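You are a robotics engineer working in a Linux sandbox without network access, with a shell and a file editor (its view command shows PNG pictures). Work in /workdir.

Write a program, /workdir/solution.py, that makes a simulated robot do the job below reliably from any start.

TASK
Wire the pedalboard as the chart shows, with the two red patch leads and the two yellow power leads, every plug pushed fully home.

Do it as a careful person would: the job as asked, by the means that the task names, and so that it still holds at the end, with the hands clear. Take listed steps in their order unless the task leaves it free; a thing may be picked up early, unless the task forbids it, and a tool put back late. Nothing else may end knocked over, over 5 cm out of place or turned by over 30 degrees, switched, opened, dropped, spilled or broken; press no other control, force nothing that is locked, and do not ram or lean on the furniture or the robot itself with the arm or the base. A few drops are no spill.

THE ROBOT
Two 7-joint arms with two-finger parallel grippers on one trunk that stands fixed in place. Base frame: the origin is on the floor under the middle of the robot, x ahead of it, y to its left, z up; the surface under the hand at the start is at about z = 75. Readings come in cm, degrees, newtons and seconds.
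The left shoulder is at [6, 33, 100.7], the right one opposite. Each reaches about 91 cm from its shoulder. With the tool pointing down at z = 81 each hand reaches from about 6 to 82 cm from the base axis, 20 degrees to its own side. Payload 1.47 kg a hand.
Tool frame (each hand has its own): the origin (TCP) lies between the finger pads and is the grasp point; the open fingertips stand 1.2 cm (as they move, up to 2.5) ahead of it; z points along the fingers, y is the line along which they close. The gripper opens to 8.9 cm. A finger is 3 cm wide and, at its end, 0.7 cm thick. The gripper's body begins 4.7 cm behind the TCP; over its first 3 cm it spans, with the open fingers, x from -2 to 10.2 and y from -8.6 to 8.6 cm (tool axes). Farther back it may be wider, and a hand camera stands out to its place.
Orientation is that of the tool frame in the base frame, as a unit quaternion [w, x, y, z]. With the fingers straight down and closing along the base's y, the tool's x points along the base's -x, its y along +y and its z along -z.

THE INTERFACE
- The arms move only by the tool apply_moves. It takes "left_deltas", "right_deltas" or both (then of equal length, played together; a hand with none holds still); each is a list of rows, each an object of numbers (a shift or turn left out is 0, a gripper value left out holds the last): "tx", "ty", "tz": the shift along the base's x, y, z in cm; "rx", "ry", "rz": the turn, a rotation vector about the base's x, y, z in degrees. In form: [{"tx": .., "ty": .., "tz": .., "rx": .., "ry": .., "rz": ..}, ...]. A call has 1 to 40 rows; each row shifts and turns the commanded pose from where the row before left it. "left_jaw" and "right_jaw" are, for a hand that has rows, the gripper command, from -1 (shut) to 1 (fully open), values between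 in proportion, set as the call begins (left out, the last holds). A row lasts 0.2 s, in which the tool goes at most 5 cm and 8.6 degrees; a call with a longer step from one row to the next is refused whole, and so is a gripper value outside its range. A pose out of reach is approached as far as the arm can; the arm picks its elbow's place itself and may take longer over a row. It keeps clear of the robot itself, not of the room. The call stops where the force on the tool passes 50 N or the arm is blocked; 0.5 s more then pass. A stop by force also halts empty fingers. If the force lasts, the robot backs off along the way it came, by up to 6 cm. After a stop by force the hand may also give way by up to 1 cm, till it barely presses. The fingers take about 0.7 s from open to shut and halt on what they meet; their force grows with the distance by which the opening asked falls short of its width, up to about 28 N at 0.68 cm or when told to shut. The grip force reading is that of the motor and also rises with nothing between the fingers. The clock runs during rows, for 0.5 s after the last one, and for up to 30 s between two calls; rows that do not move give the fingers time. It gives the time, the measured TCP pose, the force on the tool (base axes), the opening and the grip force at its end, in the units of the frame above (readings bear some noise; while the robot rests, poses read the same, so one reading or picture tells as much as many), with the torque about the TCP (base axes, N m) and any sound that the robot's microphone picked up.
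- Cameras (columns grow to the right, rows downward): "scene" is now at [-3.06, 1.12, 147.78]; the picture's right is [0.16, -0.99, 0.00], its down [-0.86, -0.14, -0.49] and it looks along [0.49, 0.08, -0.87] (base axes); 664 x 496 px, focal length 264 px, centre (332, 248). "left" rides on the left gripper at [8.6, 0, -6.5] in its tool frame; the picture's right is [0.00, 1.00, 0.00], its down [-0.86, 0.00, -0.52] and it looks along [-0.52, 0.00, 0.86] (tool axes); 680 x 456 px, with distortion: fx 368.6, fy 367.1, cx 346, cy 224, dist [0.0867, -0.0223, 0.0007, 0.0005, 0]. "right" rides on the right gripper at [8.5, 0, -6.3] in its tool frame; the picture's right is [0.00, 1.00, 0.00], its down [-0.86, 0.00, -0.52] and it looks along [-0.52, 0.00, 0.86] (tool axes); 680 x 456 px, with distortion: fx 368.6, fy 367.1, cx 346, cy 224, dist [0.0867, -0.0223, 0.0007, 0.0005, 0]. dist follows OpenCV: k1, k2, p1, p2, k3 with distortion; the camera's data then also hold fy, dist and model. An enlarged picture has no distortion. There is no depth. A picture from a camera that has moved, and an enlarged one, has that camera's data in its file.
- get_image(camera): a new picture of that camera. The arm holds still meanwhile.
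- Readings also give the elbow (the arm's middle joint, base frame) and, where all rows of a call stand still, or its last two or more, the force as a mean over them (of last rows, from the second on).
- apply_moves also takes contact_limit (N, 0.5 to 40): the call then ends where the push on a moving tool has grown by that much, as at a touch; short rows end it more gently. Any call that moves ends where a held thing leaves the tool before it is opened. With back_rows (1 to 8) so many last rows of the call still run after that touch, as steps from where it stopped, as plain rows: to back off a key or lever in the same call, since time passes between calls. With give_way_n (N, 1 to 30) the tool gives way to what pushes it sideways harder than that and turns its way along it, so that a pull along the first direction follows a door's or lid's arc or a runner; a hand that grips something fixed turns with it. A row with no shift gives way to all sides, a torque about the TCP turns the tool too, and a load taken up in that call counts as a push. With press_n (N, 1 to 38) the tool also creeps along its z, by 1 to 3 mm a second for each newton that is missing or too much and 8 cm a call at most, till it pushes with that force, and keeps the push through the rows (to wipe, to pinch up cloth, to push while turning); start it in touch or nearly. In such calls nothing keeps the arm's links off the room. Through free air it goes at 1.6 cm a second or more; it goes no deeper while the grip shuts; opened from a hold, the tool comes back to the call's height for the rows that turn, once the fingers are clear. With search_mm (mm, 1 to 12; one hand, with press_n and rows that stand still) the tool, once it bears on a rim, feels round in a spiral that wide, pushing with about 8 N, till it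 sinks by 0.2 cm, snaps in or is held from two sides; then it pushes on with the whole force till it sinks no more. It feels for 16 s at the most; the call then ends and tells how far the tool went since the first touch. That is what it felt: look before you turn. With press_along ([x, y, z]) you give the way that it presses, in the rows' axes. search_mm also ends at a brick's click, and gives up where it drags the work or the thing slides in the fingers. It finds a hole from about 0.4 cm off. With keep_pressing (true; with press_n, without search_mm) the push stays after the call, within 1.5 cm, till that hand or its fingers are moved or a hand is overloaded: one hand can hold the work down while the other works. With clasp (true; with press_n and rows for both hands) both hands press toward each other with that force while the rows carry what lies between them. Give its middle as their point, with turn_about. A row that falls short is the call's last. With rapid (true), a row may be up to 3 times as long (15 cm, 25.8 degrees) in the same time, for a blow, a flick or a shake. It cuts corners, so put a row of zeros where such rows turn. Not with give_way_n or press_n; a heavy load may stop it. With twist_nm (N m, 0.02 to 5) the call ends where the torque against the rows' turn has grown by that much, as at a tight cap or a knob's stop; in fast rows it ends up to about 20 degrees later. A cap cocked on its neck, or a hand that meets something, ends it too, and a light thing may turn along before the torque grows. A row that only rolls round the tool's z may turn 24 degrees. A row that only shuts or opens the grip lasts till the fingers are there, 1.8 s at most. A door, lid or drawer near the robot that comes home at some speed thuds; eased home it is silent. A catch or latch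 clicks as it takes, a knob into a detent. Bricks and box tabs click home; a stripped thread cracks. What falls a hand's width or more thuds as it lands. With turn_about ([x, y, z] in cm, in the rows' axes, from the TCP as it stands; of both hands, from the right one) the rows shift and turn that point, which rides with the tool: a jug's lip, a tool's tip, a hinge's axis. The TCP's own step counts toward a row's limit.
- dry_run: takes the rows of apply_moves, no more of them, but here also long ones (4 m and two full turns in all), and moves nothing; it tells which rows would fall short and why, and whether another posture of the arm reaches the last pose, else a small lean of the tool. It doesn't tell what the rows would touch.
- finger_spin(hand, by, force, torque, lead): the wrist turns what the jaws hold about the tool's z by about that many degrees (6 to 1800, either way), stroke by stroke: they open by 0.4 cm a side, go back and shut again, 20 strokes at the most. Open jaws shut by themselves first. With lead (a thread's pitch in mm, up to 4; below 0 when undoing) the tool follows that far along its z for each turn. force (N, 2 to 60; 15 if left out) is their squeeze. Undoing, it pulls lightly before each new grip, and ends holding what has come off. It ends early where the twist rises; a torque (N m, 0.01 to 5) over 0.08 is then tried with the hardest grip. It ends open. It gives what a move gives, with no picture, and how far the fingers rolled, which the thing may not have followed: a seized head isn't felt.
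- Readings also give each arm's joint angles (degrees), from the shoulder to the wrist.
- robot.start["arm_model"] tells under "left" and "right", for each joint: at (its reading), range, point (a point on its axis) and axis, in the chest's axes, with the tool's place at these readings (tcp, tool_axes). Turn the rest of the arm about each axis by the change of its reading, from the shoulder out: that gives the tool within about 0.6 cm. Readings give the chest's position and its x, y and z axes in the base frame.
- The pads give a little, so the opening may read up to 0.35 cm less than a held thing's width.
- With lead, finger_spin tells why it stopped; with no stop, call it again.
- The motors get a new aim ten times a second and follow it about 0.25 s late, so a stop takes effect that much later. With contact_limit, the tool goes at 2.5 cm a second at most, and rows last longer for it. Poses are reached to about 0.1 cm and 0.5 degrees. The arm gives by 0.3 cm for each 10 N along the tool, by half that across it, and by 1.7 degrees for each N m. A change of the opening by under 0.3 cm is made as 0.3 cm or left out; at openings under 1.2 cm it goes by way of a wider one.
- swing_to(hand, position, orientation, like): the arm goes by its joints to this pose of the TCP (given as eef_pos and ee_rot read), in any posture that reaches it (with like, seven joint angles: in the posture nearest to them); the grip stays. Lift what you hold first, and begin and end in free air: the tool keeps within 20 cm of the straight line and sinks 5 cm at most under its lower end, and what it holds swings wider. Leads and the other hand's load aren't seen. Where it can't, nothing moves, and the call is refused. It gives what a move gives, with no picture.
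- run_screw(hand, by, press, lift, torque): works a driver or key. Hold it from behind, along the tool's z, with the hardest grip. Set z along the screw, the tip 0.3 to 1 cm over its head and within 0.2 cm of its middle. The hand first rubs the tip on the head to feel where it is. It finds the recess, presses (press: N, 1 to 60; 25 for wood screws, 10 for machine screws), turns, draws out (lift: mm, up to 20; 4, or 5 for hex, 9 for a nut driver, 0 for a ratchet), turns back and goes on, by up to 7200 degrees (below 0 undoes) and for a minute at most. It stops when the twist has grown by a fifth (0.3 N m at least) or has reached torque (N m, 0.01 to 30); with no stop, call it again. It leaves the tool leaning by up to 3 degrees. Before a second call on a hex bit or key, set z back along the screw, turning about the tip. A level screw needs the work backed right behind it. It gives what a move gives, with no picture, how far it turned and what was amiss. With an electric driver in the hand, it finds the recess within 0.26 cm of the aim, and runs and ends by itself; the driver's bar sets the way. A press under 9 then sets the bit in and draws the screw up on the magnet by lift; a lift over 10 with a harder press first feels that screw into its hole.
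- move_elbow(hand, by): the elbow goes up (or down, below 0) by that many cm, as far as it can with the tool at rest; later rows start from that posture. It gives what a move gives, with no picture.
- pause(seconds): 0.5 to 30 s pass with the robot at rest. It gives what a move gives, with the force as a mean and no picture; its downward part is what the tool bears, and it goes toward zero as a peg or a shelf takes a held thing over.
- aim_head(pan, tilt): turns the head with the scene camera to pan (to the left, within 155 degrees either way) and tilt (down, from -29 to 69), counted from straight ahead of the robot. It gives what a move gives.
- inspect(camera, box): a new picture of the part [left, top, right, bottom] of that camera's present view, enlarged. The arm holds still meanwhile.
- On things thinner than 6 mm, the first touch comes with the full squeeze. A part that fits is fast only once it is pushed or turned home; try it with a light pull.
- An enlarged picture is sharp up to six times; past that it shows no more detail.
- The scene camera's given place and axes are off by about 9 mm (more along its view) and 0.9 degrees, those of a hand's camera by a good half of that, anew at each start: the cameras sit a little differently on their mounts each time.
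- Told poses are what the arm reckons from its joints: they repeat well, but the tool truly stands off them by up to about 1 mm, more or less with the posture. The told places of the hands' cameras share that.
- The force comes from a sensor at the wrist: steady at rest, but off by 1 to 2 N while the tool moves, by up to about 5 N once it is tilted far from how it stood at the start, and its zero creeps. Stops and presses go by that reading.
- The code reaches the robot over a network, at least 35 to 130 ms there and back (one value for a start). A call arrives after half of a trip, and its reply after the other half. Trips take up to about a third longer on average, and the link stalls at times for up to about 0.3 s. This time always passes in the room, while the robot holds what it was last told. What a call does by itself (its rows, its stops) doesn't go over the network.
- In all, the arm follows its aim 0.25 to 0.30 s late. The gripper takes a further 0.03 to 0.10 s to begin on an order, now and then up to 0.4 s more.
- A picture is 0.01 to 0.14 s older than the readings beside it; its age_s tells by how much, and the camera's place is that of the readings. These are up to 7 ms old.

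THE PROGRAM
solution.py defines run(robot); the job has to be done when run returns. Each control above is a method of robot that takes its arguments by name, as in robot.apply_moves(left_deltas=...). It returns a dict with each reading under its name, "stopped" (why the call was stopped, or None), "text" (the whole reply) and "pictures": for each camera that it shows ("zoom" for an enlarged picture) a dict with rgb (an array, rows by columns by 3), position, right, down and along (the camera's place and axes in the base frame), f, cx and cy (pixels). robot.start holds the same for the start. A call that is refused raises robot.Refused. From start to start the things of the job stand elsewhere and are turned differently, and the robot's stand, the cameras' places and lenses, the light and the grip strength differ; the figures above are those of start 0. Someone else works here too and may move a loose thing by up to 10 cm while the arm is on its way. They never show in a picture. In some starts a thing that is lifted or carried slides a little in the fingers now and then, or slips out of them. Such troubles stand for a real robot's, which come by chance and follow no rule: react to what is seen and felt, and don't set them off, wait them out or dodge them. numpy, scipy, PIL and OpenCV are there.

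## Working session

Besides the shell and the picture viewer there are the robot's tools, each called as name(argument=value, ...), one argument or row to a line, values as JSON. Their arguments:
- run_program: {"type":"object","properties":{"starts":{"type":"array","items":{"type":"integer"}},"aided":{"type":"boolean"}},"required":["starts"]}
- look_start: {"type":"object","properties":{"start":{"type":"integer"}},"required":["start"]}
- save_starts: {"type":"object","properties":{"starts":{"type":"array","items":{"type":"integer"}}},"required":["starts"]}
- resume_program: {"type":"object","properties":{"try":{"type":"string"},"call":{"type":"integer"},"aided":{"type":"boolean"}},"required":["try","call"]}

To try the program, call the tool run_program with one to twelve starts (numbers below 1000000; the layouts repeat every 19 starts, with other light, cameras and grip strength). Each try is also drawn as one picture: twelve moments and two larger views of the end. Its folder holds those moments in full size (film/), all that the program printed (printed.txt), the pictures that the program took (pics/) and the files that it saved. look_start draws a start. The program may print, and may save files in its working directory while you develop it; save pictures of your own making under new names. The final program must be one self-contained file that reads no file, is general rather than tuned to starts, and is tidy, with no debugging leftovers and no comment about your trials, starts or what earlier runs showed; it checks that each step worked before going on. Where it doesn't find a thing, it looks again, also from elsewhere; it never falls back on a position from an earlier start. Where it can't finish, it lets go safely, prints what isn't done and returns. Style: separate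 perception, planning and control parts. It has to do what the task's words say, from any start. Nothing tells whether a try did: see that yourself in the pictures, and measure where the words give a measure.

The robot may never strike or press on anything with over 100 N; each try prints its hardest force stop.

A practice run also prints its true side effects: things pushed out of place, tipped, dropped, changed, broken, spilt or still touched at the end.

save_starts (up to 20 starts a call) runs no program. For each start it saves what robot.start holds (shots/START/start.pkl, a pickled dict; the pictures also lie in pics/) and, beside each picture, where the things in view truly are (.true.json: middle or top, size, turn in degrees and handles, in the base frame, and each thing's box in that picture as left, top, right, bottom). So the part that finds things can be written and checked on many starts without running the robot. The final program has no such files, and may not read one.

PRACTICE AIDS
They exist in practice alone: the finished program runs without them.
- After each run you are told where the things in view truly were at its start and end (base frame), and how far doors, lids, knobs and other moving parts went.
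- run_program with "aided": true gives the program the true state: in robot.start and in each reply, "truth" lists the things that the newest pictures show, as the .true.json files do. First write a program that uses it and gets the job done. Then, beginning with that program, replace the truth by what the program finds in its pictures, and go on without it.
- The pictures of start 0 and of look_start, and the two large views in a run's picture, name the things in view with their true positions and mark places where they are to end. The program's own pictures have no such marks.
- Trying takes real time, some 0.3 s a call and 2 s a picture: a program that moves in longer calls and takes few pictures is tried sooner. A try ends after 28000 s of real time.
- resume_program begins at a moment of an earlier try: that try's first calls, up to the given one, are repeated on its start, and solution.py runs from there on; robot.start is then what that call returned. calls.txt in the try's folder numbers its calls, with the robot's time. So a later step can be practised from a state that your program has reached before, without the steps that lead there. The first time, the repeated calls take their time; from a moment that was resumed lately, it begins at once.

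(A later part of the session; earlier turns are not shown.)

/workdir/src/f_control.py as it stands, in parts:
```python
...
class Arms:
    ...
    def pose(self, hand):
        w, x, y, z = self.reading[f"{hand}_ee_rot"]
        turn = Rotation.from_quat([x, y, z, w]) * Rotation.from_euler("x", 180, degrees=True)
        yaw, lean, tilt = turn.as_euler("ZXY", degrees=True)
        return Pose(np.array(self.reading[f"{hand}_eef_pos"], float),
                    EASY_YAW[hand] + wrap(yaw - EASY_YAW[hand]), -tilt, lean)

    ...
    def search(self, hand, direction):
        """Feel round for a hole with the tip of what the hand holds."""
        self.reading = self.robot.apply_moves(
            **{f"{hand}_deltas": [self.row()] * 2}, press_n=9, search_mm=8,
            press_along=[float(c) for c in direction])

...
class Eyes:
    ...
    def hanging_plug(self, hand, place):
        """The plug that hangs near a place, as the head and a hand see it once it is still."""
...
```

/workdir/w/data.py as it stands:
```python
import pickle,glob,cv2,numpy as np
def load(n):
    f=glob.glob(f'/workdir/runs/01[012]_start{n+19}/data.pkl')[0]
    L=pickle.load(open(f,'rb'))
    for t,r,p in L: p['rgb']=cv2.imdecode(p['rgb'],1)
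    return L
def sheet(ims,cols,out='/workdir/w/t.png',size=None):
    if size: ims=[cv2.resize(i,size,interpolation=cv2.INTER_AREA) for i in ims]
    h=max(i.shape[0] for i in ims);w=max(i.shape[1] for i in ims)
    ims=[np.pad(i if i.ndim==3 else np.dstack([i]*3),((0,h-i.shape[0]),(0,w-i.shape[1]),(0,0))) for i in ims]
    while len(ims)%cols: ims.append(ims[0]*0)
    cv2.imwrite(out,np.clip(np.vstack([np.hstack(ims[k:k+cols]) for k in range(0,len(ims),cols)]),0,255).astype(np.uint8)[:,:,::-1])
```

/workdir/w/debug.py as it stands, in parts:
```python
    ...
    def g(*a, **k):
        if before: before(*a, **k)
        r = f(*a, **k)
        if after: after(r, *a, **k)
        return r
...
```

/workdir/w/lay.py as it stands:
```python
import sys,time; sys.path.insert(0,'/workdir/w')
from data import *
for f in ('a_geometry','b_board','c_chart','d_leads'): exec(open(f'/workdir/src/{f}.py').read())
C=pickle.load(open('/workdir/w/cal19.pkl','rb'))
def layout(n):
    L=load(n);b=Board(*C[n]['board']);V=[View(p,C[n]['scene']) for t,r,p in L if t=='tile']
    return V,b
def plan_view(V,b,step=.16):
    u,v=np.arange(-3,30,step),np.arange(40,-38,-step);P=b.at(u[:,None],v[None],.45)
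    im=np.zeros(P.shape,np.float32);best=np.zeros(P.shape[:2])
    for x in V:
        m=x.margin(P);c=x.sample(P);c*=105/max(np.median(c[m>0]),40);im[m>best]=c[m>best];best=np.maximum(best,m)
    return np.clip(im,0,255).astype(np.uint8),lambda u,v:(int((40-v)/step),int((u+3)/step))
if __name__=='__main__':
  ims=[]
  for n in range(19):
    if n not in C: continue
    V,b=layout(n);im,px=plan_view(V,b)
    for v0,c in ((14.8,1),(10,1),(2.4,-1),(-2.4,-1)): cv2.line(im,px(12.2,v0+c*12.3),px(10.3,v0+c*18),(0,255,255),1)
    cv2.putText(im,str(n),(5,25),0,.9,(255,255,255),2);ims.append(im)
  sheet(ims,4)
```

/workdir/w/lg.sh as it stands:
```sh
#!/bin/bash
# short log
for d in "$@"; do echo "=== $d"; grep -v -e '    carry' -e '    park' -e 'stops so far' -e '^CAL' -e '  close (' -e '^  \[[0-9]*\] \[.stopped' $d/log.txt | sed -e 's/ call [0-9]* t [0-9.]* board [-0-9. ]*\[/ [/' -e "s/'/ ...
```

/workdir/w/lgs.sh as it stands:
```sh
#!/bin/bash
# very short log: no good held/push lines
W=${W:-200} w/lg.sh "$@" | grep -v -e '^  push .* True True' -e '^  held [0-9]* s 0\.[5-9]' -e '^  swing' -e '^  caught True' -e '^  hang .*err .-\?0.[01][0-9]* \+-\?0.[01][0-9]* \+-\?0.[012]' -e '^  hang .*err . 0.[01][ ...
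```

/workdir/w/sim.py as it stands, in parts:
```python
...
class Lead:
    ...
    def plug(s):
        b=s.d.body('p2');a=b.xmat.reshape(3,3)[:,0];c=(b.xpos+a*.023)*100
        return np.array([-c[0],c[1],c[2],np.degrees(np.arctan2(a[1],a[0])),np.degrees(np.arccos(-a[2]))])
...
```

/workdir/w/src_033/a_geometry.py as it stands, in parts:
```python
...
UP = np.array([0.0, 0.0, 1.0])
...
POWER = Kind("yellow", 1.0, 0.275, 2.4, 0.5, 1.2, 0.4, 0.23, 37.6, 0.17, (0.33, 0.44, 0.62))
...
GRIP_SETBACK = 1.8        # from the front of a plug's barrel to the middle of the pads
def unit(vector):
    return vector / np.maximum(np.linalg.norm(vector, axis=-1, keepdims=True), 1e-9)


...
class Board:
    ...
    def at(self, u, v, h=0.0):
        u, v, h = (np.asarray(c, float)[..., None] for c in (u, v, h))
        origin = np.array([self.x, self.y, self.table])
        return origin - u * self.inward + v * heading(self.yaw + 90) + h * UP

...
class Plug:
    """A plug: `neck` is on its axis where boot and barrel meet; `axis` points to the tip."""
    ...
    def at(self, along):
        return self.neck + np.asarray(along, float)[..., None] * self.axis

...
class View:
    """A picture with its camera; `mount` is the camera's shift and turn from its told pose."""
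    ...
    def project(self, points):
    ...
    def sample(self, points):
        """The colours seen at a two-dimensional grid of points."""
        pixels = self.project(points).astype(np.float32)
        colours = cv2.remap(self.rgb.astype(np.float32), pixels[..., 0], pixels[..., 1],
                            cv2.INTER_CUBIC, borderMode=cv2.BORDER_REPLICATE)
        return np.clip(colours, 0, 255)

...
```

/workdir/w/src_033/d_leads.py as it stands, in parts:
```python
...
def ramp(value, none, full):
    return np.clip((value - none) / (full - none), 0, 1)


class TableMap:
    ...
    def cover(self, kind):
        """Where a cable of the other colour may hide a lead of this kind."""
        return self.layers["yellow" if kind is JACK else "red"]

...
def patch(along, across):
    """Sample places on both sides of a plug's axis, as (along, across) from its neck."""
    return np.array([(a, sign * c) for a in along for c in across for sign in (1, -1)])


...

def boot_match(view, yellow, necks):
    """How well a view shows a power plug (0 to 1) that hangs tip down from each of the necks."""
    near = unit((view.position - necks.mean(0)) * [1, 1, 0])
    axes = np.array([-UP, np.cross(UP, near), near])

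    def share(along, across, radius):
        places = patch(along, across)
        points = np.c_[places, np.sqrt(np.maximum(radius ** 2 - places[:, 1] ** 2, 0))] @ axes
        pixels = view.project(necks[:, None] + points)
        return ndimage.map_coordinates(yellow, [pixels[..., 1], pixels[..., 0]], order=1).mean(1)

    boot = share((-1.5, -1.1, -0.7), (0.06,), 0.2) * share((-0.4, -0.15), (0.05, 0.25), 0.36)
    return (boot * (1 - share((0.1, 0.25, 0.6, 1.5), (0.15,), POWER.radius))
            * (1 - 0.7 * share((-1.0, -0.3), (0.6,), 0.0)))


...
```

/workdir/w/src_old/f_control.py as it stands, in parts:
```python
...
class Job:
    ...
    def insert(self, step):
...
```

```bash
cd /workdir && for s in 249 192; do W=170 w/lgs.sh runs/038_start$s | awk '/^===/{print} /^STEP y/{f=1} f' | grep -v '^  \[[0-9]*\] ."stopped' | cut -c1-170; done
```

```text
=== runs/038_start249
STEP y (19.6,-6.0,-102) left -101/2.4 AHEAD4.0 -> chorus DC+supply 9V HANG w-188 @(18.8,7.2)  c16.2
  TROUBLE 234 fake A
  REHANG left [0.96, 0.96]
  hang 3 [-0.4  -0.18 -0.19] err [-0.2  -0.08 -0.06] true [-0.2  -0.1  -0.13] 7 0.2s
  TROUBLE 249 fake B
  REHANG right [0.96, 0.96]
  hang 5 [-0.13 -0.3   0.57] err [-0.13  0.6  -0.6 ] true [ 0.   -0.9   1.17] 31 0.2s
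  hang 6 [-0.1  -0.28  0.55] err [-0.1   0.62 -0.62] true [ 0.   -0.9   1.17] 31 0.2s
  TROUBLE 263 the plug has slid too far in the fingers
  held 7 s 0.28 dtip [-0.83  0.13] pitch 2.9 off [-9. 13.] w 0.96 truth-prior [ 1.27 -0.09 -1.73] tilt 61 yaw 8
  TROUBLE 283 the plug has slid too far in the fingers
  PUTDOWN [left] [0.96]
SURVEY 7 [R1 R2 y:supply 9V-(10.6,-5.1,8), y:(19.1,4.0,91)-(15.7,4.6,109)]
STEP y (10.6,-5.1,8) left -169/2.4 AHEAD2.0 -> chorus DC    c8.1
  held 8 s 0.37 dtip [-0.75 -0.26] pitch -15.8 off [-7. 12.] w 0.96 truth-prior [-0.03  0.02  0.07] tilt 74 yaw 17
  TROUBLE 308 the plug has slid too far in the fingers
  PUTDOWN [left] [0.96]
  TROUBLE 309 stopped in row 13 (left hand): TOUCH
  [312] [heard: thud]
SURVEY 8 [R1 R2 y:(15.8,4.6,107)-(19.1,4.0,91), y:supply 9V]
HANDVIEW 9 [R1 R2 y:(19.0,4.0,88)-(15.7,4.7,106), y:supply 9V]
HANDVIEW 10 [R1 R2 y:(15.9,4.8,108)-(19.2,4.2,90), y:supply 9V]
STEP y (15.8,4.6,107) right 109/2.1 -> delay DC+supply 12V HANGLOW w196 @(19.0,-0.8)  c28.5
  [351] [heard: thud]
  TROUBLE 352 fake C
  REHANG left [0.96, 0.0]
  hang 9 [-0.09  0.51  0.9 ] err [-0.19 -0.79 -0.57] true [0.1  1.3  1.47] 30 0.2s
  hang 10 [-0.06  0.47  0.9 ] err [-0.17 -0.83 -0.57] true [0.1  1.3  1.47] 30 0.2s
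  TROUBLE 364 stopped in row 5 (right hand): the held thing left the tool
  REHANG left [0.96, 0.0]
  hang 11 [0.27 0.9  0.8 ] err [-0.33 -0.6  -0.57] true [0.6  1.5  1.37] 30 0.2s
  hang 12 [0.28 0.74 0.83] err [-0.33 -0.66 -0.54] true [0.6  1.4  1.37] 30 0.2s
  held 10 s 0.18 dtip [0.12 0.16] pitch -1.7 off [ 2. 25.] w 0.99 truth-prior [-0.73  0.08  0.99] tilt 61 yaw -10
  push supply 12V True False n 16 peak 18.7 end(u,v,h) [-1.58 -0.04  0.12]
SURVEY 11 [R1 R2 y:delay DC-supply 9V]
HANDVIEW 12 [R1 R2 y:delay DC-supply 9V]
HANDVIEW 13 [R1 R2 y:delay DC-supply 9V]
SURVEY 14 [R1 R2 y:delay DC-supply 9V]
HANDVIEW 15 [R1 R2 y:delay DC-supply 9V]
HANDVIEW 16 [R1 R2 y:delay DC-supply 9V]
SURVEY 17 [R1 R2 y:delay DC-supply 9V]
HANDVIEW 18 [R1 R2 y:delay DC-supply 9V]
HANDVIEW 19 [R1 R2 y:delay DC-supply 9V]
SURVEY 20 [R1 R2 y:delay DC-supply 9V]
HANDVIEW 21 [R1 R2 y:delay DC-supply 9V]
HANDVIEW 22 [R1 R2 y:delay DC-supply 9V]
END real 1342 s
=== runs/038_start192
STEP y (18.2,1.1,88) right 89/2.4 AHEAD6.0 -> chorus DC+supply 9V HANG w180 @(19.0,-0.8)  c24.8
  [232] [heard: thud, thud]
  TROUBLE 245 fake A
  REHANG right [0.95, 0.95]
  TROUBLE 257 fake B
  REHANG left [0.95, 0.95]
  hang 5 [1.69 0.08 1.24] err [ 0.39 -0.62 -0.42] true [1.31 0.7  1.66] 28 0.2s
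  hang 6 [1.73 0.08 1.23] err [ 0.42 -0.62 -0.43] true [1.31 0.7  1.66] 28 0.2s
  held 6 s 0.27 dtip [-0.01 -0.29] pitch -8.4 off [6. 5.] w 0.95 truth-prior [-0.42 -0.03  0.81] tilt 61 yaw 158
  push supply 9V True False n 16 peak 18.2 end(u,v,h) [-1.63  0.05  0.13]
SURVEY 7 [R1 R2 y:chorus DC-(3.0,-12.0,49)]
HANDVIEW 8 [R1 R2 y:chorus DC-(3.1,-12.0,48)]
HANDVIEW 9 [R1 R2 y:chorus DC-(3.0,-11.9,49), y:supply 9V]
STEP y supply 9V right 1/2.0 -> supply 9V   RESEAT c-20.0
  TROUBLE 337 the fingers shut to 0.0 cm
SURVEY 10 [R1 R2 y:chorus DC-(3.0,-12.0,48)]
HANDVIEW 11 [R1 R2 y:chorus DC-(3.1,-12.0,47)]
HANDVIEW 12 [R1 R2 y:chorus DC-(2.9,-11.9,49), y:supply 9V]
STEP y supply 9V right 181/2.0 -> supply 9V   RESEAT c-16.0
  TROUBLE 364 the fingers shut to 0.0 cm
SURVEY 13 [R1 R2 y:chorus DC-(3.0,-12.0,48)]
HANDVIEW 14 [R1 R2 y:chorus DC-(3.1,-12.0,47)]
HANDVIEW 15 [R1 R2 y:chorus DC-(3.0,-11.9,49), y:supply 9V]
STEP y supply 9V right 1/2.0 -> supply 9V   RESEAT c-11.0
  TROUBLE 392 the fingers shut to 0.0 cm
SURVEY 16 [R1 R2 y:chorus DC-(3.0,-12.0,49)]
HANDVIEW 17 [R1 R2 y:chorus DC-(3.1,-12.0,46), y:supply 9V]
HANDVIEW 18 [R1 R2 y:chorus DC-(3.0,-11.9,49), y:supply 9V]
STEP y supply 9V left -178/2.0 -> supply 9V   RESEAT c-7.9
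  TROUBLE 418 the fingers shut to 0.0 cm
SURVEY 19 [R1 R2 y:chorus DC-(2.9,-12.0,49)]
HANDVIEW 20 [R1 R2 y:chorus DC-(3.0,-12.1,50)]
HANDVIEW 21 [R1 R2 y:chorus DC-(3.0,-12.0,49), y:supply 9V]
STEP y supply 9V left 1/2.0 -> supply 9V   RESEAT c-4.9
  TROUBLE 448 the fingers shut to 0.0 cm
SURVEY 22 [R1 R2 y:chorus DC-(2.9,-12.0,49)]
HANDVIEW 23 [R1 R2 y:chorus DC-(3.1,-12.0,46), y:supply 9V]
HANDVIEW 24 [R1 R2 y:chorus DC-(3.0,-11.9,49), y:supply 9V]
STEP y supply 9V right 181/2.0 -> supply 9V   RESEAT c-1.0
  TROUBLE 476 the fingers shut to 0.0 cm
SURVEY 25 [R1 R2 y:chorus DC-(2.9,-12.0,48)]
HANDVIEW 26 [R1 R2 y:chorus DC-(3.0,-12.0,46), y:supply 9V]
HANDVIEW 27 [R1 R2 y:chorus DC-(2.9,-11.9,49), y:supply 9V]
STEP y supply 9V right 1/2.0 -> supply 9V   RESEAT c4.0
  TROUBLE 501 the fingers shut to 0.0 cm
SURVEY 28 [R1 R2 y:chorus DC-(2.9,-12.0,49)]
HANDVIEW 29 [R1 R2 y:chorus DC-(3.1,-12.0,46)]
HANDVIEW 30 [R1 R2 y:chorus DC-(3.0,-11.9,48), y:supply 9V]
STEP y supply 9V left -178/2.0 -> supply 9V   RESEAT c7.1
  TROUBLE 526 the fingers shut to 0.0 cm
SURVEY 31 [R1 R2 y:chorus DC-(3.0,-12.0,49)]
HANDVIEW 32 [R1 R2 y:chorus DC-(3.1,-12.0,51)]
HANDVIEW 33 [R1 R2 y:chorus DC-(3.0,-11.9,50), y:supply 9V]
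STEP y supply 9V left 1/2.0 -> supply 9V   RESEAT c10.1
  TROUBLE 555 the fingers shut to 0.0 cm
SURVEY 34 [R1 R2 y:chorus DC-(2.9,-12.0,48)]
HANDVIEW 35 [R1 R2 y:chorus DC-(3.1,-12.0,48)]
HANDVIEW 36 [R1 R2 y:chorus DC-(3.0,-11.9,49), y:supply 9V]
END real 1832 s
```

```bash
cd /workdir && for s in 230 154; do W=150 w/lgs.sh runs/038_start$s | awk '/^===/{print} /^STEP y/{f=1} f' | grep -v '^  \[[0-9]*\] ."stopped' | sed 's/truth-prior//' | cut -c1-150; done; grep -h "push .* True False" runs/03[0-5]*/log.txt | cut -c1-200; grep -h "  push " runs/03[0-5]*/log.txt | wc -l
```

```text
=== runs/038_start230
STEP y (20.4,-5.7,-112) left -110/2.1 -> chorus DC+supply 9V HANG w-196 @(18.8,7.3)  c13.7
  hang 1 [-0.38 -0.52  1.  ] err [-0.5  -0.32  1.03] true [ 0.12 -0.2  -0.03] 13 0.2s
  hang 2 [-0.37 -0.52  0.9 ] err [-0.48 -0.32  0.93] true [ 0.12 -0.2  -0.03] 13 0.2s
  TROUBLE 254 fake A
  REHANG left [0.99, 0.96]
  hang 3 [ 0.1  -0.1   0.84] err [-0.62 -0.4   1.07] true [ 0.72  0.3  -0.23] 15 0.2s
  hang 4 [ 0.06 -0.12  0.96] err [-0.66 -0.42  1.19] true [ 0.72  0.3  -0.23] 15 0.2s
  TROUBLE 268 fake B
  REHANG right [0.99, 0.96]
  hang 5 [ 0.75 -1.57  1.21] err [-0.47  0.63  0.74] true [ 1.22 -2.2   0.47] 32 0.2s
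  hang 6 [ 0.74 -1.57  1.2 ] err [-0.48  0.63  0.73] true [ 1.22 -2.2   0.47] 32 0.2s
  held 5 s 0.28 dtip [ 0.22 -0.91] pitch -20.2 off [11. 12.] w 0.96  [0.65 0.02 0.32] tilt 62 yaw 9
  push chorus DC True False n 12 peak 13.7 end(u,v,h) [-1.62 -0.17  0.43]
  TROUBLE 300 stopped in row 1 (left hand): TOUCH
  TROUBLE 302 stopped in row 1 (left hand): TOUCH
  [314] [the right tool went since the first touch: [0.45, -0.03, 0.41]]
  push supply 9V True False n 13 peak 11.8 end(u,v,h) [-1.5  -0.07  0.39]
SURVEY 8 [R1 R2 y:(14.6,2.0,69)-(16.2,3.0,59), y:supply 9V]
HANDVIEW 9 [R1 R2 y:(14.6,2.1,69)-(16.2,3.0,58), y:supply 9V]
HANDVIEW 10 [R1 R2 y:supply 9V-(4.9,5.1,-21), y:(14.7,2.2,67)-(16.3,3.1,57)]
STEP y supply 9V right 2/2.0 -> supply 9V   RESEAT c-20.0
SURVEY 11 [R1 R2 y:(14.6,2.0,70)-(16.2,3.0,58), y:supply 9V]
HANDVIEW 12 [R1 R2 y:(14.6,2.2,68)-(16.2,3.1,56), y:supply 9V]
HANDVIEW 13 [R1 R2 y:supply 9V-(5.0,5.1,-20), y:(14.7,2.1,67)-(16.3,3.0,57)]
STEP y supply 9V right 2/2.0 -> delay DC+supply 12V HANG w139 @(19.0,-0.1)  c22.5
  [387] [heard: pop]
  pull 1.01:-5/1 0.69:-6/1 0.12:1/1 -0.20:-0/2 -0.44:-0/2 -0.75:-0/2 -1.54:-0/2
  hang 7 [0.9  0.29 1.63] err [-0.35  0.49  0.86] true [ 1.25 -0.2   0.77] 27 0.2s
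  hang 8 [0.9  0.31 1.59] err [-0.35  0.51  0.82] true [ 1.25 -0.2   0.77] 27 0.2s
  [405] [heard: thud]
  TROUBLE 406 fake C
  REHANG left [0.96, 0.0]
  hang 9 [2.15 2.09 1.27] err [ 0.4  -0.71 -0.3 ] true [1.75 2.8  1.57] 32 0.2s
  hang 10 [1.94 2.01 1.24] err [ 0.39 -0.69 -0.33] true [1.55 2.7  1.57] 32 0.3s
  held 7 s 0.29 dtip [ 0.11 -0.77] pitch -17.3 off [13. 12.] w 0.96  [0.73 0.07 0.33] tilt 65 yaw 9
  [428] [the left tool went since the first touch: [0.77, 0.4, 0.17], stopped in row 2 (left hand): it sank and bears again, or is held from two sides
  push delay DC True False n 17 peak 15.8 end(u,v,h) [-1.65  0.12  0.9 ]
  held 8 s 0.39 dtip [-0.37 -1.76] pitch -23.1 off [0. 0.] w 0.96  [-0.19  0.06  0.  ] tilt 58 yaw -6
  push supply 12V True False n 12 peak 13.9 end(u,v,h) [-1.24 -0.02  0.36]
SURVEY 14 [R1 R2 y:(14.9,2.2,70)-(17.1,3.6,61), y:(5.9,-1.6,-18)]
HANDVIEW 15 [R1 R2 y:(17.1,3.6,62)-(14.8,2.3,69), y:(6.3,-1.1,-10)]
HANDVIEW 16 [R1 R2 y:(14.9,2.3,68)-(17.1,3.7,60), y:(6.7,-1.0,-11)]
STEP y pinch(12.4,-16.7) right -28/1.4 -> TOW (15.6,-26.2)    c10.2
  TROUBLE 489 stopped in row 14 (right hand): TOUCH
SURVEY 17 [R1 R2 y:(14.8,2.2,70)-(17.1,3.6,60), y:(9.5,1.9,-11)]
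HANDVIEW 18 [R1 R2 y:(14.9,2.3,69)-(17.1,3.7,62), y:(9.5,1.8,-19)]
HANDVIEW 19 [R1 R2 y:(14.9,2.3,68)-(17.2,3.7,60), y:(9.7,2.4,-1)]
STEP y pinch(13.1,-3.9) left -107/1.4 -> TOW (13.7,-13.9)    c12.5
SURVEY 20 [R1 R2 y:(14.9,2.2,70)-(17.1,3.6,60), y:(14.1,-5.9,24)]
HANDVIEW 21 [R1 R2 y:(14.9,2.3,69)-(17.1,3.7,62), y:(15.3,-5.7,33)]
HANDVIEW 22 [R1 R2 y:(17.2,3.7,60)-(14.9,2.3,68), y:(15.4,-5.8,31)]
STEP y (14.1,-5.9,24) left 28/2.4 -> delay DC+supply 12V HANG w-135 @(18.5,8.2)  c12.5
  hang 11 [4.18 0.65 0.25] err [ 0.66 -0.55 -0.32] true [3.52 1.2  0.57] 27 0.2s
  hang 12 [4.18 0.65 0.25] err [ 0.66 -0.55 -0.32] true [3.52 1.2  0.57] 27 0.3s
  [589] [the right tool went since the first touch: [0.53, 0.02, 0.01]]
  push supply 12V True False n 13 peak 15.6 end(u,v,h) [-0.99 -0.01  0.49]
SURVEY 23 [R1 R2 y:delay DC-(3.6,-22.0,-104), y:(18.1,4.1,66)-(16.6,2.4,77)]
STEP y delay DC right 4/2.0 -> delay DC+supply 12V HANG w-70 @(19.0,0.4)  c25.3
  [615] [heard: pop]
  pull 1.00:-6/2 0.83:-7/0 0.14:-1/1 -0.15:-2/1 -0.42:-1/1 -0.75:-1/1 -1.49:-1/1
  hang 13 [-4.3  -2.    3.35] err [-1.45  0.6   2.28] true [-2.85 -2.6   1.07] 30 0.3s
  hang 14 [-4.31 -2.    3.36] err [-1.46  0.6   2.29] true [-2.85 -2.6   1.07] 30 0.2s
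  TROUBLE 631 the fingers shut to 0.51 cm
  hang 15 [-4.73 -1.77  2.41] err [-0.78  0.53  1.54] true [-3.95 -2.3   0.87] 25 0.3s
  hang 16 [-4.73 -1.76  2.44] err [-0.78  0.54  1.57] true [-3.95 -2.3   0.87] 25 0.2s
  TROUBLE 642 the fingers shut to 0.72 cm
  hang 17 [-4.71 -1.7   2.49] err [-0.86  0.5   1.62] true [-3.85 -2.2   0.87] 25 0.2s
  hang 18 [-4.7  -1.7   2.48] err [-0.85  0.5   1.61] true [-3.85 -2.2   0.87] 25 0.3s
  TROUBLE 652 the fingers shut to 0.75 cm
  hang 19 [-4.74 -1.57  2.19] err [-0.69  0.53  1.32] true [-4.05 -2.1   0.87] 24 0.3s
  hang 20 [-4.75 -1.55  2.15] err [-0.7   0.55  1.28] true [-4.05 -2.1   0.87] 24 0.3s
  held 11 s 0.30 dtip [0.24 0.12] pitch -10.4 off [14.  9.] w 0.96  [0.99 0.16 0.85] tilt 69 yaw 14
  TROUBLE 668 stopped in row 2 (left hand): TOUCH
  held 13 s 0.29 dtip [0.25 0.1 ] pitch -9.5 off [12. 11.] w 0.96  [1.   0.17 0.81] tilt 70 yaw 16
  TROUBLE 691 stopped in row 2 (left hand): TOUCH
  PUTDOWN [left] [0.96]
SURVEY 24 [R1 R2 y:supply 12V-(17.1,-16.7,164), y:(18.1,4.0,66)-(16.5,2.4,79)]
STEP y (17.1,-16.7,164) right 168/2.4 -> delay DC    c2.1
SURVEY 25 [R1 R2 Y1, y:(18.1,4.0,66)-(16.5,2.4,79)]
STEP y pinch(17.5,-5.8) left -97/1.4 -> TOW (15.5,-5.4)    c12.9
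SURVEY 26 [R1 R2 Y1, y:(18.1,4.0,67)-(15.4,2.7,88)]
END real 2595 s
=== runs/038_start154
STEP y (20.9,-5.5,-117) left -116/2.1 -> chorus DC+supply 9V HANG w-202 @(18.9,7.2)  c14.9
  hang 1 [-0.44 -0.31 -0.74] err [-0.29 -0.11  0.19] true [-0.14 -0.2  -0.93] 13 0.3s
  hang 2 [-0.42 -0.32 -0.75] err [-0.28 -0.12  0.18] true [-0.14 -0.2  -0.93] 13 0.3s
  TROUBLE 251 fake A
  REHANG left [1.01, 0.97]
  hang 3 [ 0.48  0.28 -0.72] err [-0.28 -0.12  0.11] true [ 0.76  0.4  -0.83] 15 0.2s
  hang 4 [ 0.47  0.25 -0.71] err [-0.29 -0.15  0.12] true [ 0.76  0.4  -0.83] 15 0.2s
  TROUBLE 263 fake B
  REHANG right [1.01, 0.97]
  hang 5 [ 1.46 -0.2   1.13] err [ 0.11  0.6  -0.34] true [ 1.36 -0.8   1.47] 28 0.2s
  hang 6 [ 1.46 -0.22  1.13] err [ 0.1   0.58 -0.34] true [ 1.36 -0.8   1.47] 28 0.3s
  held 5 s 0.37 dtip [-1.2  -2.35] pitch -0.8 off [ 7. 11.] w 0.97  [ 0.87  0.01 -1.62] tilt 63 yaw 6
  TROUBLE 278 the plug has slid too far in the fingers
  held 7 s 0.28 dtip [-0.89  0.13] pitch 1.3 off [ 4. 16.] w 0.97  [ 1.81  0.01 -1.57] tilt 66 yaw 7
  TROUBLE 299 the plug has slid too far in the fingers
  PUTDOWN [left] [0.97]
  TROUBLE 300 stopped in row 23 (left hand): TOUCH
SURVEY 8 [R1 R2 y:supply 9V-(18.1,2.4,68), y:(14.2,1.4,73)-(11.7,-4.1,-21)]
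STEP y (18.1,2.4,68) left 69/2.4 -> chorus DC    c1.0
SURVEY 9 [R1 R2 y:chorus DC-(5.5,5.3,14), y:supply 9V-(10.9,-3.5,-37)]
STEP y supply 9V right 1/2.0 -> delay DC+supply 12V HANG w205 @(19.0,-0.8)  c9.0
  [352] [heard: pop]
  pull 1.00:-6/0 0.78:-6/0 0.10:1/1 -0.22:-0/1 -0.48:-0/1 -0.80:-0/1 -1.48:-1/1
  hang 7 [ 1.8  -0.3   0.19] err [ 0.24  0.6  -0.38] true [ 1.56 -0.9   0.57] 30 0.3s
  hang 8 [ 1.8  -0.31  0.19] err [ 0.24  0.59 -0.38] true [ 1.56 -0.9   0.57] 30 0.3s
  [372] [heard: thud]
  TROUBLE 373 fake C
  REHANG left [1.01, 0.0]
  hang 9 [-0.41  1.04  2.02] err [-0.17 -0.56 -0.25] true [-0.24  1.6   2.27] 30 0.3s
  hang 10 [-0.41  1.04  2.02] err [-0.17 -0.56 -0.25] true [-0.24  1.6   2.27] 30 0.3s
  held 9 s 0.21 dtip [0.12 0.17] pitch -5.2 off [ 7. 14.] w 1.01  [-0.44 -0.01  1.06] tilt 60 yaw 5
  push delay DC True False n 17 peak 21.6 end(u,v,h) [-1.55  0.07  0.37]
  TROUBLE 408 stopped in row 1 (left hand): TOUCH
  TROUBLE 410 stopped in row 1 (left hand): TOUCH
  held 10 s 0.39 dtip [-0.5  -1.54] pitch -28.5 off [13.  7.] w 0.97  [ 0.06 -0.01  0.08] tilt 62 yaw -7
  TROUBLE 414 the plug has slid too far in the fingers
  TROUBLE 417 the plug has slid too far in the fingers
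  PUTDOWN [right] [0.97]
  TROUBLE 418 stopped in row 20 (right hand): TOUCH
SURVEY 10 [R1 R2 y:chorus DC-(11.7,15.0,83), y:(10.5,-19.8,15)]
HANDVIEW 11 [R1 R2 y:chorus DC-(11.6,15.0,83), y:(10.4,-19.9,22)]
HANDVIEW 12 [R1 R2 y:chorus DC-(11.4,15.2,83), y:(10.5,-19.8,16)]
STEP y (10.5,-19.8,15) right 196/2.4 -> delay DC+supply 12V HANGBACK w217 @(19.0,-0.9)  c31.2
  hang 11 [ 3.31 -0.39  0.9 ] err [ 0.44  0.81 -0.67] true [ 2.88 -1.2   1.57] 41 0.3s
  hang 12 [ 3.33 -0.39  0.94] err [ 0.45  0.81 -0.63] true [ 2.88 -1.2   1.57] 41 0.3s
  held 12 s 0.34 dtip [-1.09 -2.24] pitch -3.6 off [ 9. 16.] w 1.01  [ 0.46  0.   -1.15] tilt 48 yaw 6
  TROUBLE 462 the plug has slid too far in the fingers
  held 14 s 0.34 dtip [0.29 0.01] pitch -0.4 off [ 3. 16.] w 1.01  [ 0.19 -0.05 -1.34] tilt 52 yaw 7
  push delay DC True False n 10 peak 13.2 end(u,v,h) [-0.85  0.06  0.37]
SURVEY 13 [R1 R2 y:supply 12V-(8.3,-11.1,89), y:chorus DC]
HANDVIEW 14 [R1 R2 y:supply 12V-(8.3,-11.1,89), y:chorus DC]
HANDVIEW 15 [R1 R2 y:chorus DC-(11.4,15.2,83), y:supply 12V-(8.4,-11.0,87)]
STEP y (8.4,-11.0,87) right 88/2.4 -> delay DC    c0.6
SURVEY 16 [R1 R2 y:chorus DC-(11.7,15.0,83), Y1]
STEP y chorus DC left 1/2.0 -> chorus DC+supply 9V HANG w-268 @(18.8,7.2)  c12.1
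  [559] [heard: pop]
  pull 1.03:-6/1 0.74:-7/1 0.08:0/1 -0.22:-1/3 -0.52:-1/3 -1.50:-1/3
SURVEY 17 [R1 R2 Y2, Y1]
END real 2326 s
  push delay IN True False n 16 peak 1.8 end(u,v,h) [-3.53 -0.    0.01] | 
  push supply 12V True False n 12 peak 13.7 end(u,v,h) [-1.55 -0.12  0.03] | 0.20:3/2 0.34:7/2 0.47:7/2 0.56:11/2 0.83:12/1 1.11:14/2 1.30:11/2 1.55:11/2 1.55:2/4
  push supply 12V True False n 9 peak 7.5 end(u,v,h) [-1.58  0.72  1.03] | 0.16:3/2 0.29:7/4 1.58:3/2
  push supply 12V True False n 5 peak 11.7 end(u,v,h) [-1.3  -0.02  0.03] | 1.05:7/4 1.12:9/3 1.30:12/2 1.30:-0/7
270
```

```bash
cd /workdir && cat > w/hv.py <<'EOF'
import sys; sys.path.insert(0,'/workdir/w')
from lay import *
import re,glob
def hload(f):
    d=pickle.load(open(f,'rb'))
    for p in d['pics']: p['rgb']=cv2.imdecode(p['rgb'],1)
    V=[View(d['pics'][0],d['mounts'][d['hand']]),View(d['pics'][1],d['mounts']['scene'])]
    n=int(f[-6:-4]);m=re.search(r'hang %d .*\] (\d+) \S+s\n'%n,open(f.rsplit('/',1)[0]+'/log.txt').read())
    return V,d['place'],None if d['true'] is None else d['true']-1.1*UP,m and int(m[1])
def crop(v,c,r=3.6,n=220):
    z=unit(c-v.position);x=unit(np.cross(z,UP));y=np.cross(z,x);g=np.linspace(-r,r,n)
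    P=c+g[None,:,None]*x+g[:,None,None]*y;im=np.ascontiguousarray(np.clip(v.sample(P)*1.3,0,255).astype(np.uint8))
    def px(q):
        q=v.position+(q-v.position)*((c-v.position)@z)/((q-v.position)@z);return (int(((q-c)@x+r)/2/r*n),int(((q-c)@y+r)/2/r*n))
    return im,px
def tile(f,plug=None):
    V,place,c,t=hload(f);out=[]
    for v in V:
        im,px=crop(v,c+1.1*UP);cv2.circle(im,px(c),2,(0,255,0),-1)
        if plug: cv2.line(im,px(plug.neck),px(plug.tip),(0,255,255),1);cv2.circle(im,px(plug.neck),2,(255,0,255),-1)
        out.append(im)
    im=np.concatenate(out,1);cv2.putText(im,f[-19:-4].replace('/hang',' ')+' t%s'%t,(3,14),0,.45,(255,255,255),1);return im
if __name__=='__main__':
    ims=[]
    for f in sys.argv[1:]:
        V,place,c,t=hload(f);ims.append(tile(f,hanging_plug(V,place)))
    sheet(ims,3)
EOF
python3 w/hv.py runs/038_start230/hang{02,06,10,12,14}.pkl runs/038_start154/hang{02,06,12}.pkl runs/038_start249/hang{02,10}.pkl runs/035_start229/hang02.pkl runs/035_start247/hang02.pkl; grep -n "def sheet" -A8 w/data.py; ls runs/0[23]*/hang*.pkl | wc -l
```

```text
7:def sheet(ims,cols,out='/workdir/w/t.png',size=None):
8-    if size: ims=[cv2.resize(i,size,interpolation=cv2.INTER_AREA) for i in ims]
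9-    h=max(i.shape[0] for i in ims);w=max(i.shape[1] for i in ims)
10-    ims=[np.pad(i if i.ndim==3 else np.dstack([i]*3),((0,h-i.shape[0]),(0,w-i.shape[1]),(0,0))) for i in ims]
11-    while len(ims)%cols: ims.append(ims[0]*0)
12-    cv2.imwrite(out,np.clip(np.vstack([np.hstack(ims[k:k+cols]) for k in range(0,len(ims),cols)]),0,255).astype(np.uint8)[:,:,::-1])
195
```

View /workdir/w/t.png

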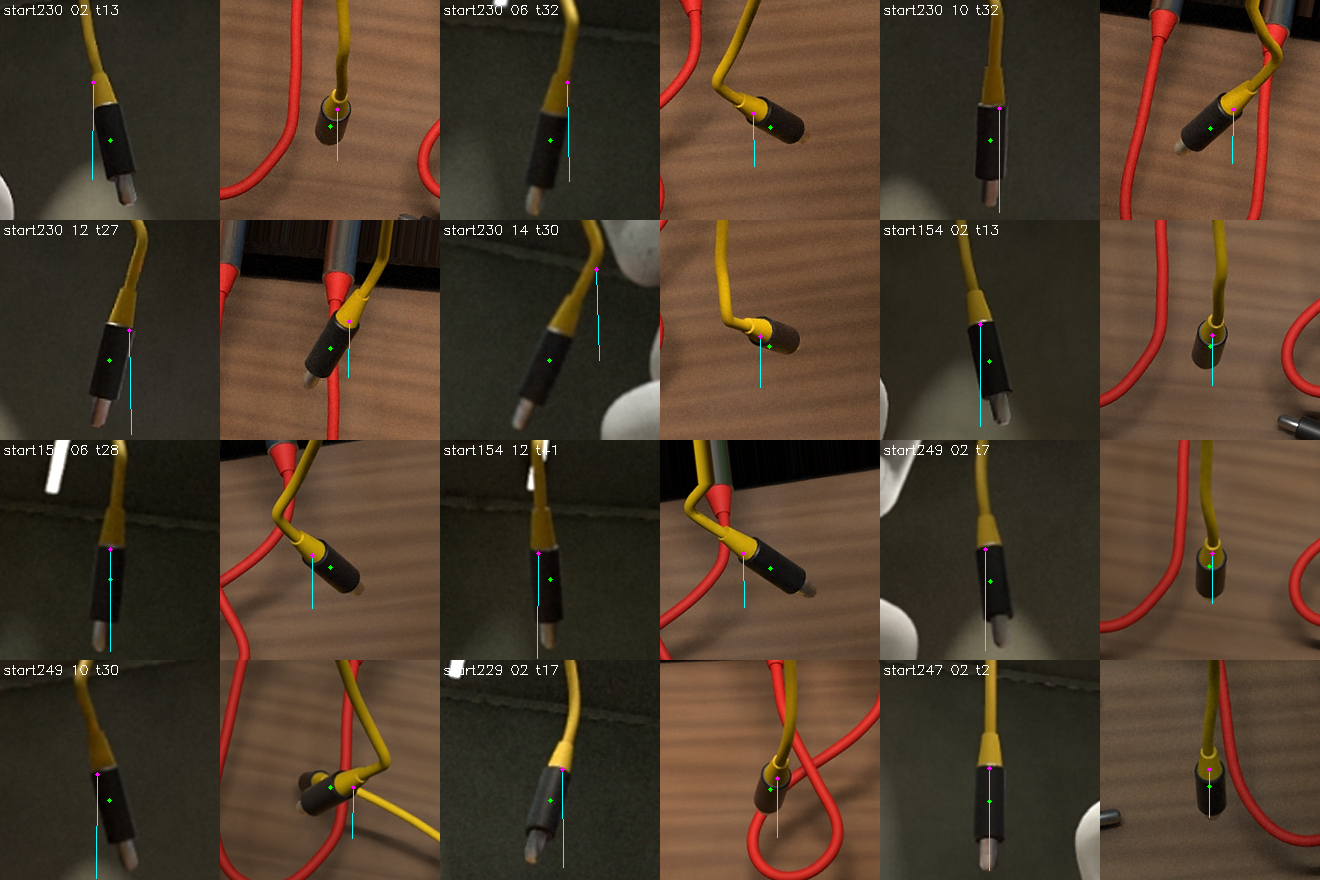

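```bash
cd /workdir && cp src/d_leads.py w/d_leads_038.py && python3 - <<'EOF'
p='src/d_leads.py'; s=open(p).read()
a=s.index('def boot_match(')
s=s[:a]+'''# ---- plugs in the air ----

def plug_outline(kind, necks, axes, eye, bare, nudge):
    """Points along the edges that plugs show to an eye, moved along those edges by `nudge`.

    The barrel and the base of the boot count only for a `bare` plug, which no fingers cover.
    """
    necks, axes = necks[:, None], axes[:, None]
    ball = kind.barrel + kind.shaft - kind.shaft_radius
    side = unit(np.cross(axes, necks - eye))
    forward = unit(np.cross(necks + ball * axes - eye, side))

    def flanks(start, end, radii, count):
        share = np.linspace(0, 1, count)[:, None] + nudge
        middle = necks + (start + share * (end - start)) * axes
        radius = radii[0] + share * (radii[1] - radii[0])
        return [middle + radius * side, middle - radius * side]

    def arc(along, radius, middle, spread, count):
        angle = np.radians(np.linspace(-spread, spread, count))[:, None] + nudge
        return [necks + along * axes + radius * (np.cos(angle) * middle + np.sin(angle) * side)]

    near, waist = np.cross(axes, side), (kind.boot_radius + kind.boot_end) / 2
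    parts = (flanks(kind.barrel + 0.3, ball, [kind.shaft_radius] * 2, 4 if bare else 10)
             + arc(ball, kind.shaft_radius, forward, 75, 5 if bare else 13)
             + flanks(-kind.boot / 2, -kind.boot, (waist, kind.boot_end), 4))
    if bare:
        parts += (flanks(0.1, kind.barrel - 0.1, [kind.radius] * 2, 10)
                  + flanks(-0.1, -kind.boot / 2, (kind.boot_radius, waist), 3)
                  + arc(0.0, kind.boot_radius, near, 70, 6)
                  + arc(kind.barrel, kind.radius, near, 80, 8))
    else:
        parts += (arc(-kind.boot, kind.boot_end, near, 60, 5)
                  + flanks(-kind.boot - 0.1, -kind.boot - 0.6, [kind.cable_radius] * 2, 4))
    return np.concatenate(parts, axis=1)


class Edges:
    """The directions of the edges in a view, at the scale of a plug that is near a place."""

    def __init__(self, view, place, offset=0.0):
        self.view, self.offset = view, offset
        scale = view.focal[0] / np.linalg.norm(place - view.position)
        smooth = cv2.GaussianBlur(np.sqrt(view.rgb.astype(np.float32) + 4), (0, 0),
                                  max(0.03 * scale, 0.8))
        gx, gy = (cv2.Sobel(smooth, -1, *order) * scale / 400 for order in ((1, 0), (0, 1)))
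        norm = (gx * gx + gy * gy).sum(-1) ** 0.85 + 0.02
        self.even, self.odd = (gx * gx - gy * gy).sum(-1) / norm, (2 * gx * gy).sum(-1) / norm

    def match(self, kind, necks, axes, bare):
        """How well the outline of each of these plugs follows the edges."""
        view = self.view
        here, on = (view.project(plug_outline(kind, necks, axes, view.position, bare, nudge))
                    + self.offset for nudge in (0.0, 0.02))
        angle = 2 * np.arctan2(on[..., 0] - here[..., 0], here[..., 1] - on[..., 1])
        even, odd = values_at(self.even, here), values_at(self.odd, here)
        return (even * np.cos(angle) + odd * np.sin(angle)).mean(1)


def values_at(layer, pixels):
    return ndimage.map_coordinates(layer, [pixels[..., 1], pixels[..., 0]], order=1)


def best_guess(merit, guesses, spread, rounds):
    """The row with the greatest merit, by ever finer random changes to the best guesses so far."""
    random = np.random.default_rng(0)
    for shrink in 0.6 ** np.arange(rounds):
        best = guesses[np.argsort(-merit(guesses))[:80]]
        changes = random.normal(size=(960, len(spread))) * spread * shrink
        guesses = np.r_[best, best.repeat(12, axis=0) + changes]
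    return best[:1]


def yellowness(view):
    r, g, b = np.moveaxis(np.log(cv2.GaussianBlur(view.rgb, (0, 0), 0.7) + 6.0), -1, 0)
    return ramp(g - b, 0.55, 0.9) * ramp(abs(r - g - 0.15), 0.45, 0.3)


def boot_match(view, yellow, necks, axes):
    """How well a view shows the yellow boot of each of these power plugs (0 to 1)."""
    side = unit(np.cross(axes, necks - view.position))
    frames = np.stack([axes, side, np.cross(axes, side)], 1)

    def share(along, across, radius):
        places = patch(along, across)
        points = np.c_[places, np.sqrt(np.maximum(radius ** 2 - places[:, 1] ** 2, 0))] @ frames
        return values_at(yellow, view.project(necks[:, None] + points)).mean(1)

    boot = share((-1.5, -1.1, -0.7), (0.06,), 0.2) * share((-0.4, -0.15), (0.05, 0.25), 0.36)
    return (boot * (1 - share((0.1, 0.25, 0.6, 1.5), (0.15,), POWER.radius))
            * (1 - 0.7 * share((-1.0, -0.3), (0.6,), 0.0)))


def hanging_plug(views, place):
    """The power plug that hangs near a place, where all the views agree on one; else None.

    A kink in the cable may hold the plug well off the plumb line.
    """
    layers = [(view, yellowness(view), Edges(view, place)) for view in views]
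    steps = np.arange(-6.0, 6.0, 0.2)
    points = place + np.stack(np.meshgrid(steps, steps, steps), -1).reshape(-1, 3)
    for view, yellow, _ in layers:
        points = points[values_at(yellow, view.project(points)) > 0.4]
    if not len(points):
        return None

    def plugs(guesses):
        axes = unit(guesses[:, [3, 4, 4]] * [1, 1, 0] - UP)
        return guesses[:, :3] + 0.3 * axes, axes

    def boots(guesses):
        return np.prod([boot_match(view, yellow, *plugs(guesses)) for view, yellow, _ in layers], 0)

    def merit(guesses):
        outlines = [edges.match(POWER, *plugs(guesses), True) for *_, edges in layers]
        return 0.5 * boots(guesses) + np.mean(outlines, 0)

    random = np.random.default_rng(0)
    guesses = np.c_[random.choice(points, 20000), 0.45 * random.normal(size=(20000, 2))]
    guesses = guesses[np.argsort(-boots(guesses))[:2000]]
    best = best_guess(merit, guesses, np.array([0.1, 0.1, 0.1, 0.15, 0.15]), 7)
    (neck,), (axis,) = plugs(best)
    DBG[:] = boots(best)[0], merit(best)[0]
    return Plug(POWER, neck, axis) if merit(best)[0] > 0.3 else None
DBG = [0, 0]


def held_plug(view, offset, pose, expected):
    """Fit the plug in a hand's fingers to a picture from the side, and give the fit's strength.

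    Both plugs are in the tool's frame, where the pads leave it free to slide and to pitch.
    `offset` is how far, in pixels, things show from where they are reckoned to be.
    """
    kind, edges = expected.kind, Edges(view, pose.position, offset)
    lever, play = kind.barrel - GRIP_SETBACK, np.array([0.6, 0.45, 9.0])

    def plugs(changes):
        axes = Rotation.from_euler("y", changes[:, 2:], degrees=True).apply(expected.axis)
        return expected.at(lever) + changes[:, [0, 0, 1]] * [1, 0, 1] - lever * axes, axes

    def strength(changes):
        necks, axes = plugs(changes)
        return edges.match(kind, pose.position + necks @ pose.axes.T, axes @ pose.axes.T, False)

    def merit(changes):
        return strength(changes) - 0.03 * np.log1p(((changes / (0.5 * play)) ** 2).sum(1))

    random = np.random.default_rng(0)
    guesses = random.normal(size=(9000, 3)) * play * random.uniform(0.2, 1.3, (9000, 1))
    best = best_guess(merit, guesses, 0.2 * play, 6)
    (neck,), (axis,) = plugs(best)
    return Plug(kind, neck, axis), strength(best)[0]


'''
open(p,'w').write(s)
EOF
cat > w/he.py <<'EOF'
import sys; sys.path.insert(0,'/workdir/w')
from hv import *
from multiprocessing import Pool
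np.set_printoptions(precision=2,suppress=True,linewidth=200)
def one(f):
    V,place,c,t=hload(f)
    if c is None or t is None: return None
    t0=time.process_time();p=hanging_plug(V,place);dt=time.process_time()-t0
    if p is None: return f,np.full(3,9.),0,t,*DBG,dt
    return f,p.at(1.1)-c,np.degrees(np.arccos(-p.axis[2])),t,*DBG,dt
if __name__=='__main__':
    F=[f for f in sorted(glob.glob('/workdir/runs/0[23]*/hang*.pkl')) if '037_' not in f and int(f[-6:-4])%2==0]
    R=[r for r in Pool(2).map(one,F) if r]
    E=np.array([r[1] for r in R]);T=np.array([r[2]-r[3] for r in R])
    print(len(R),'median',np.median(E,0),'p90',np.percentile(abs(E),90,0),'tilt err',np.percentile(abs(T),[50,90,100]),'time',np.mean([r[-1] for r in R]),'boots',np.percentile([r[4] for r in R],[0,10,50]),'merit',np.percentile([r[5] for r in R],[0,10,50]))
    bad=sorted(R,key=lambda r:-max(np.linalg.norm(r[1])/.3,abs(r[2]-r[3])/5))[:9]
    for r in bad: print(r[0][14:],r[1],'%.0f %d b%.2f m%.2f'%r[2:6])
    sheet([tile(r[0],hanging_plug(*hload(r[0])[:2])) for r in bad],3)
EOF
python3 w/he.py
```

```text
92 median [ 0.03 -0.04  0.04] p90 [0.2  0.15 0.17] tilt err [ 0.44  1.68 12.82] time 0.43811151471739135 boots [0.47 0.71 0.96] merit [0.68 0.81 1.03]
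038_start249/hang10.pkl [ 0.17 -0.33 -0.32] 17 30 b0.93 m0.79
032_start230/hang04.pkl [ 0.03 -0.11  0.5 ] 4 4 b0.47 m0.78
038_start249/hang06.pkl [ 0.23  0.09 -0.33] 23 31 b0.99 m0.90
035_start230/hang02.pkl [ 0.05 -0.09  0.45] 5 5 b0.48 m0.80
038_start230/hang14.pkl [ 0.36 -0.14  0.1 ] 34 30 b0.71 m0.68
038_start230/hang08.pkl [ 0.24 -0.21  0.13] 26 27 b0.83 m0.83
038_start230/hang16.pkl [ 0.28 -0.15  0.07] 26 25 b0.81 m0.77
038_start230/hang20.pkl [ 0.24 -0.19  0.09] 27 24 b0.70 m0.69
032_start230/hang02.pkl [ 0.15 -0.12  0.22] 6 6 b0.67 m0.88
```

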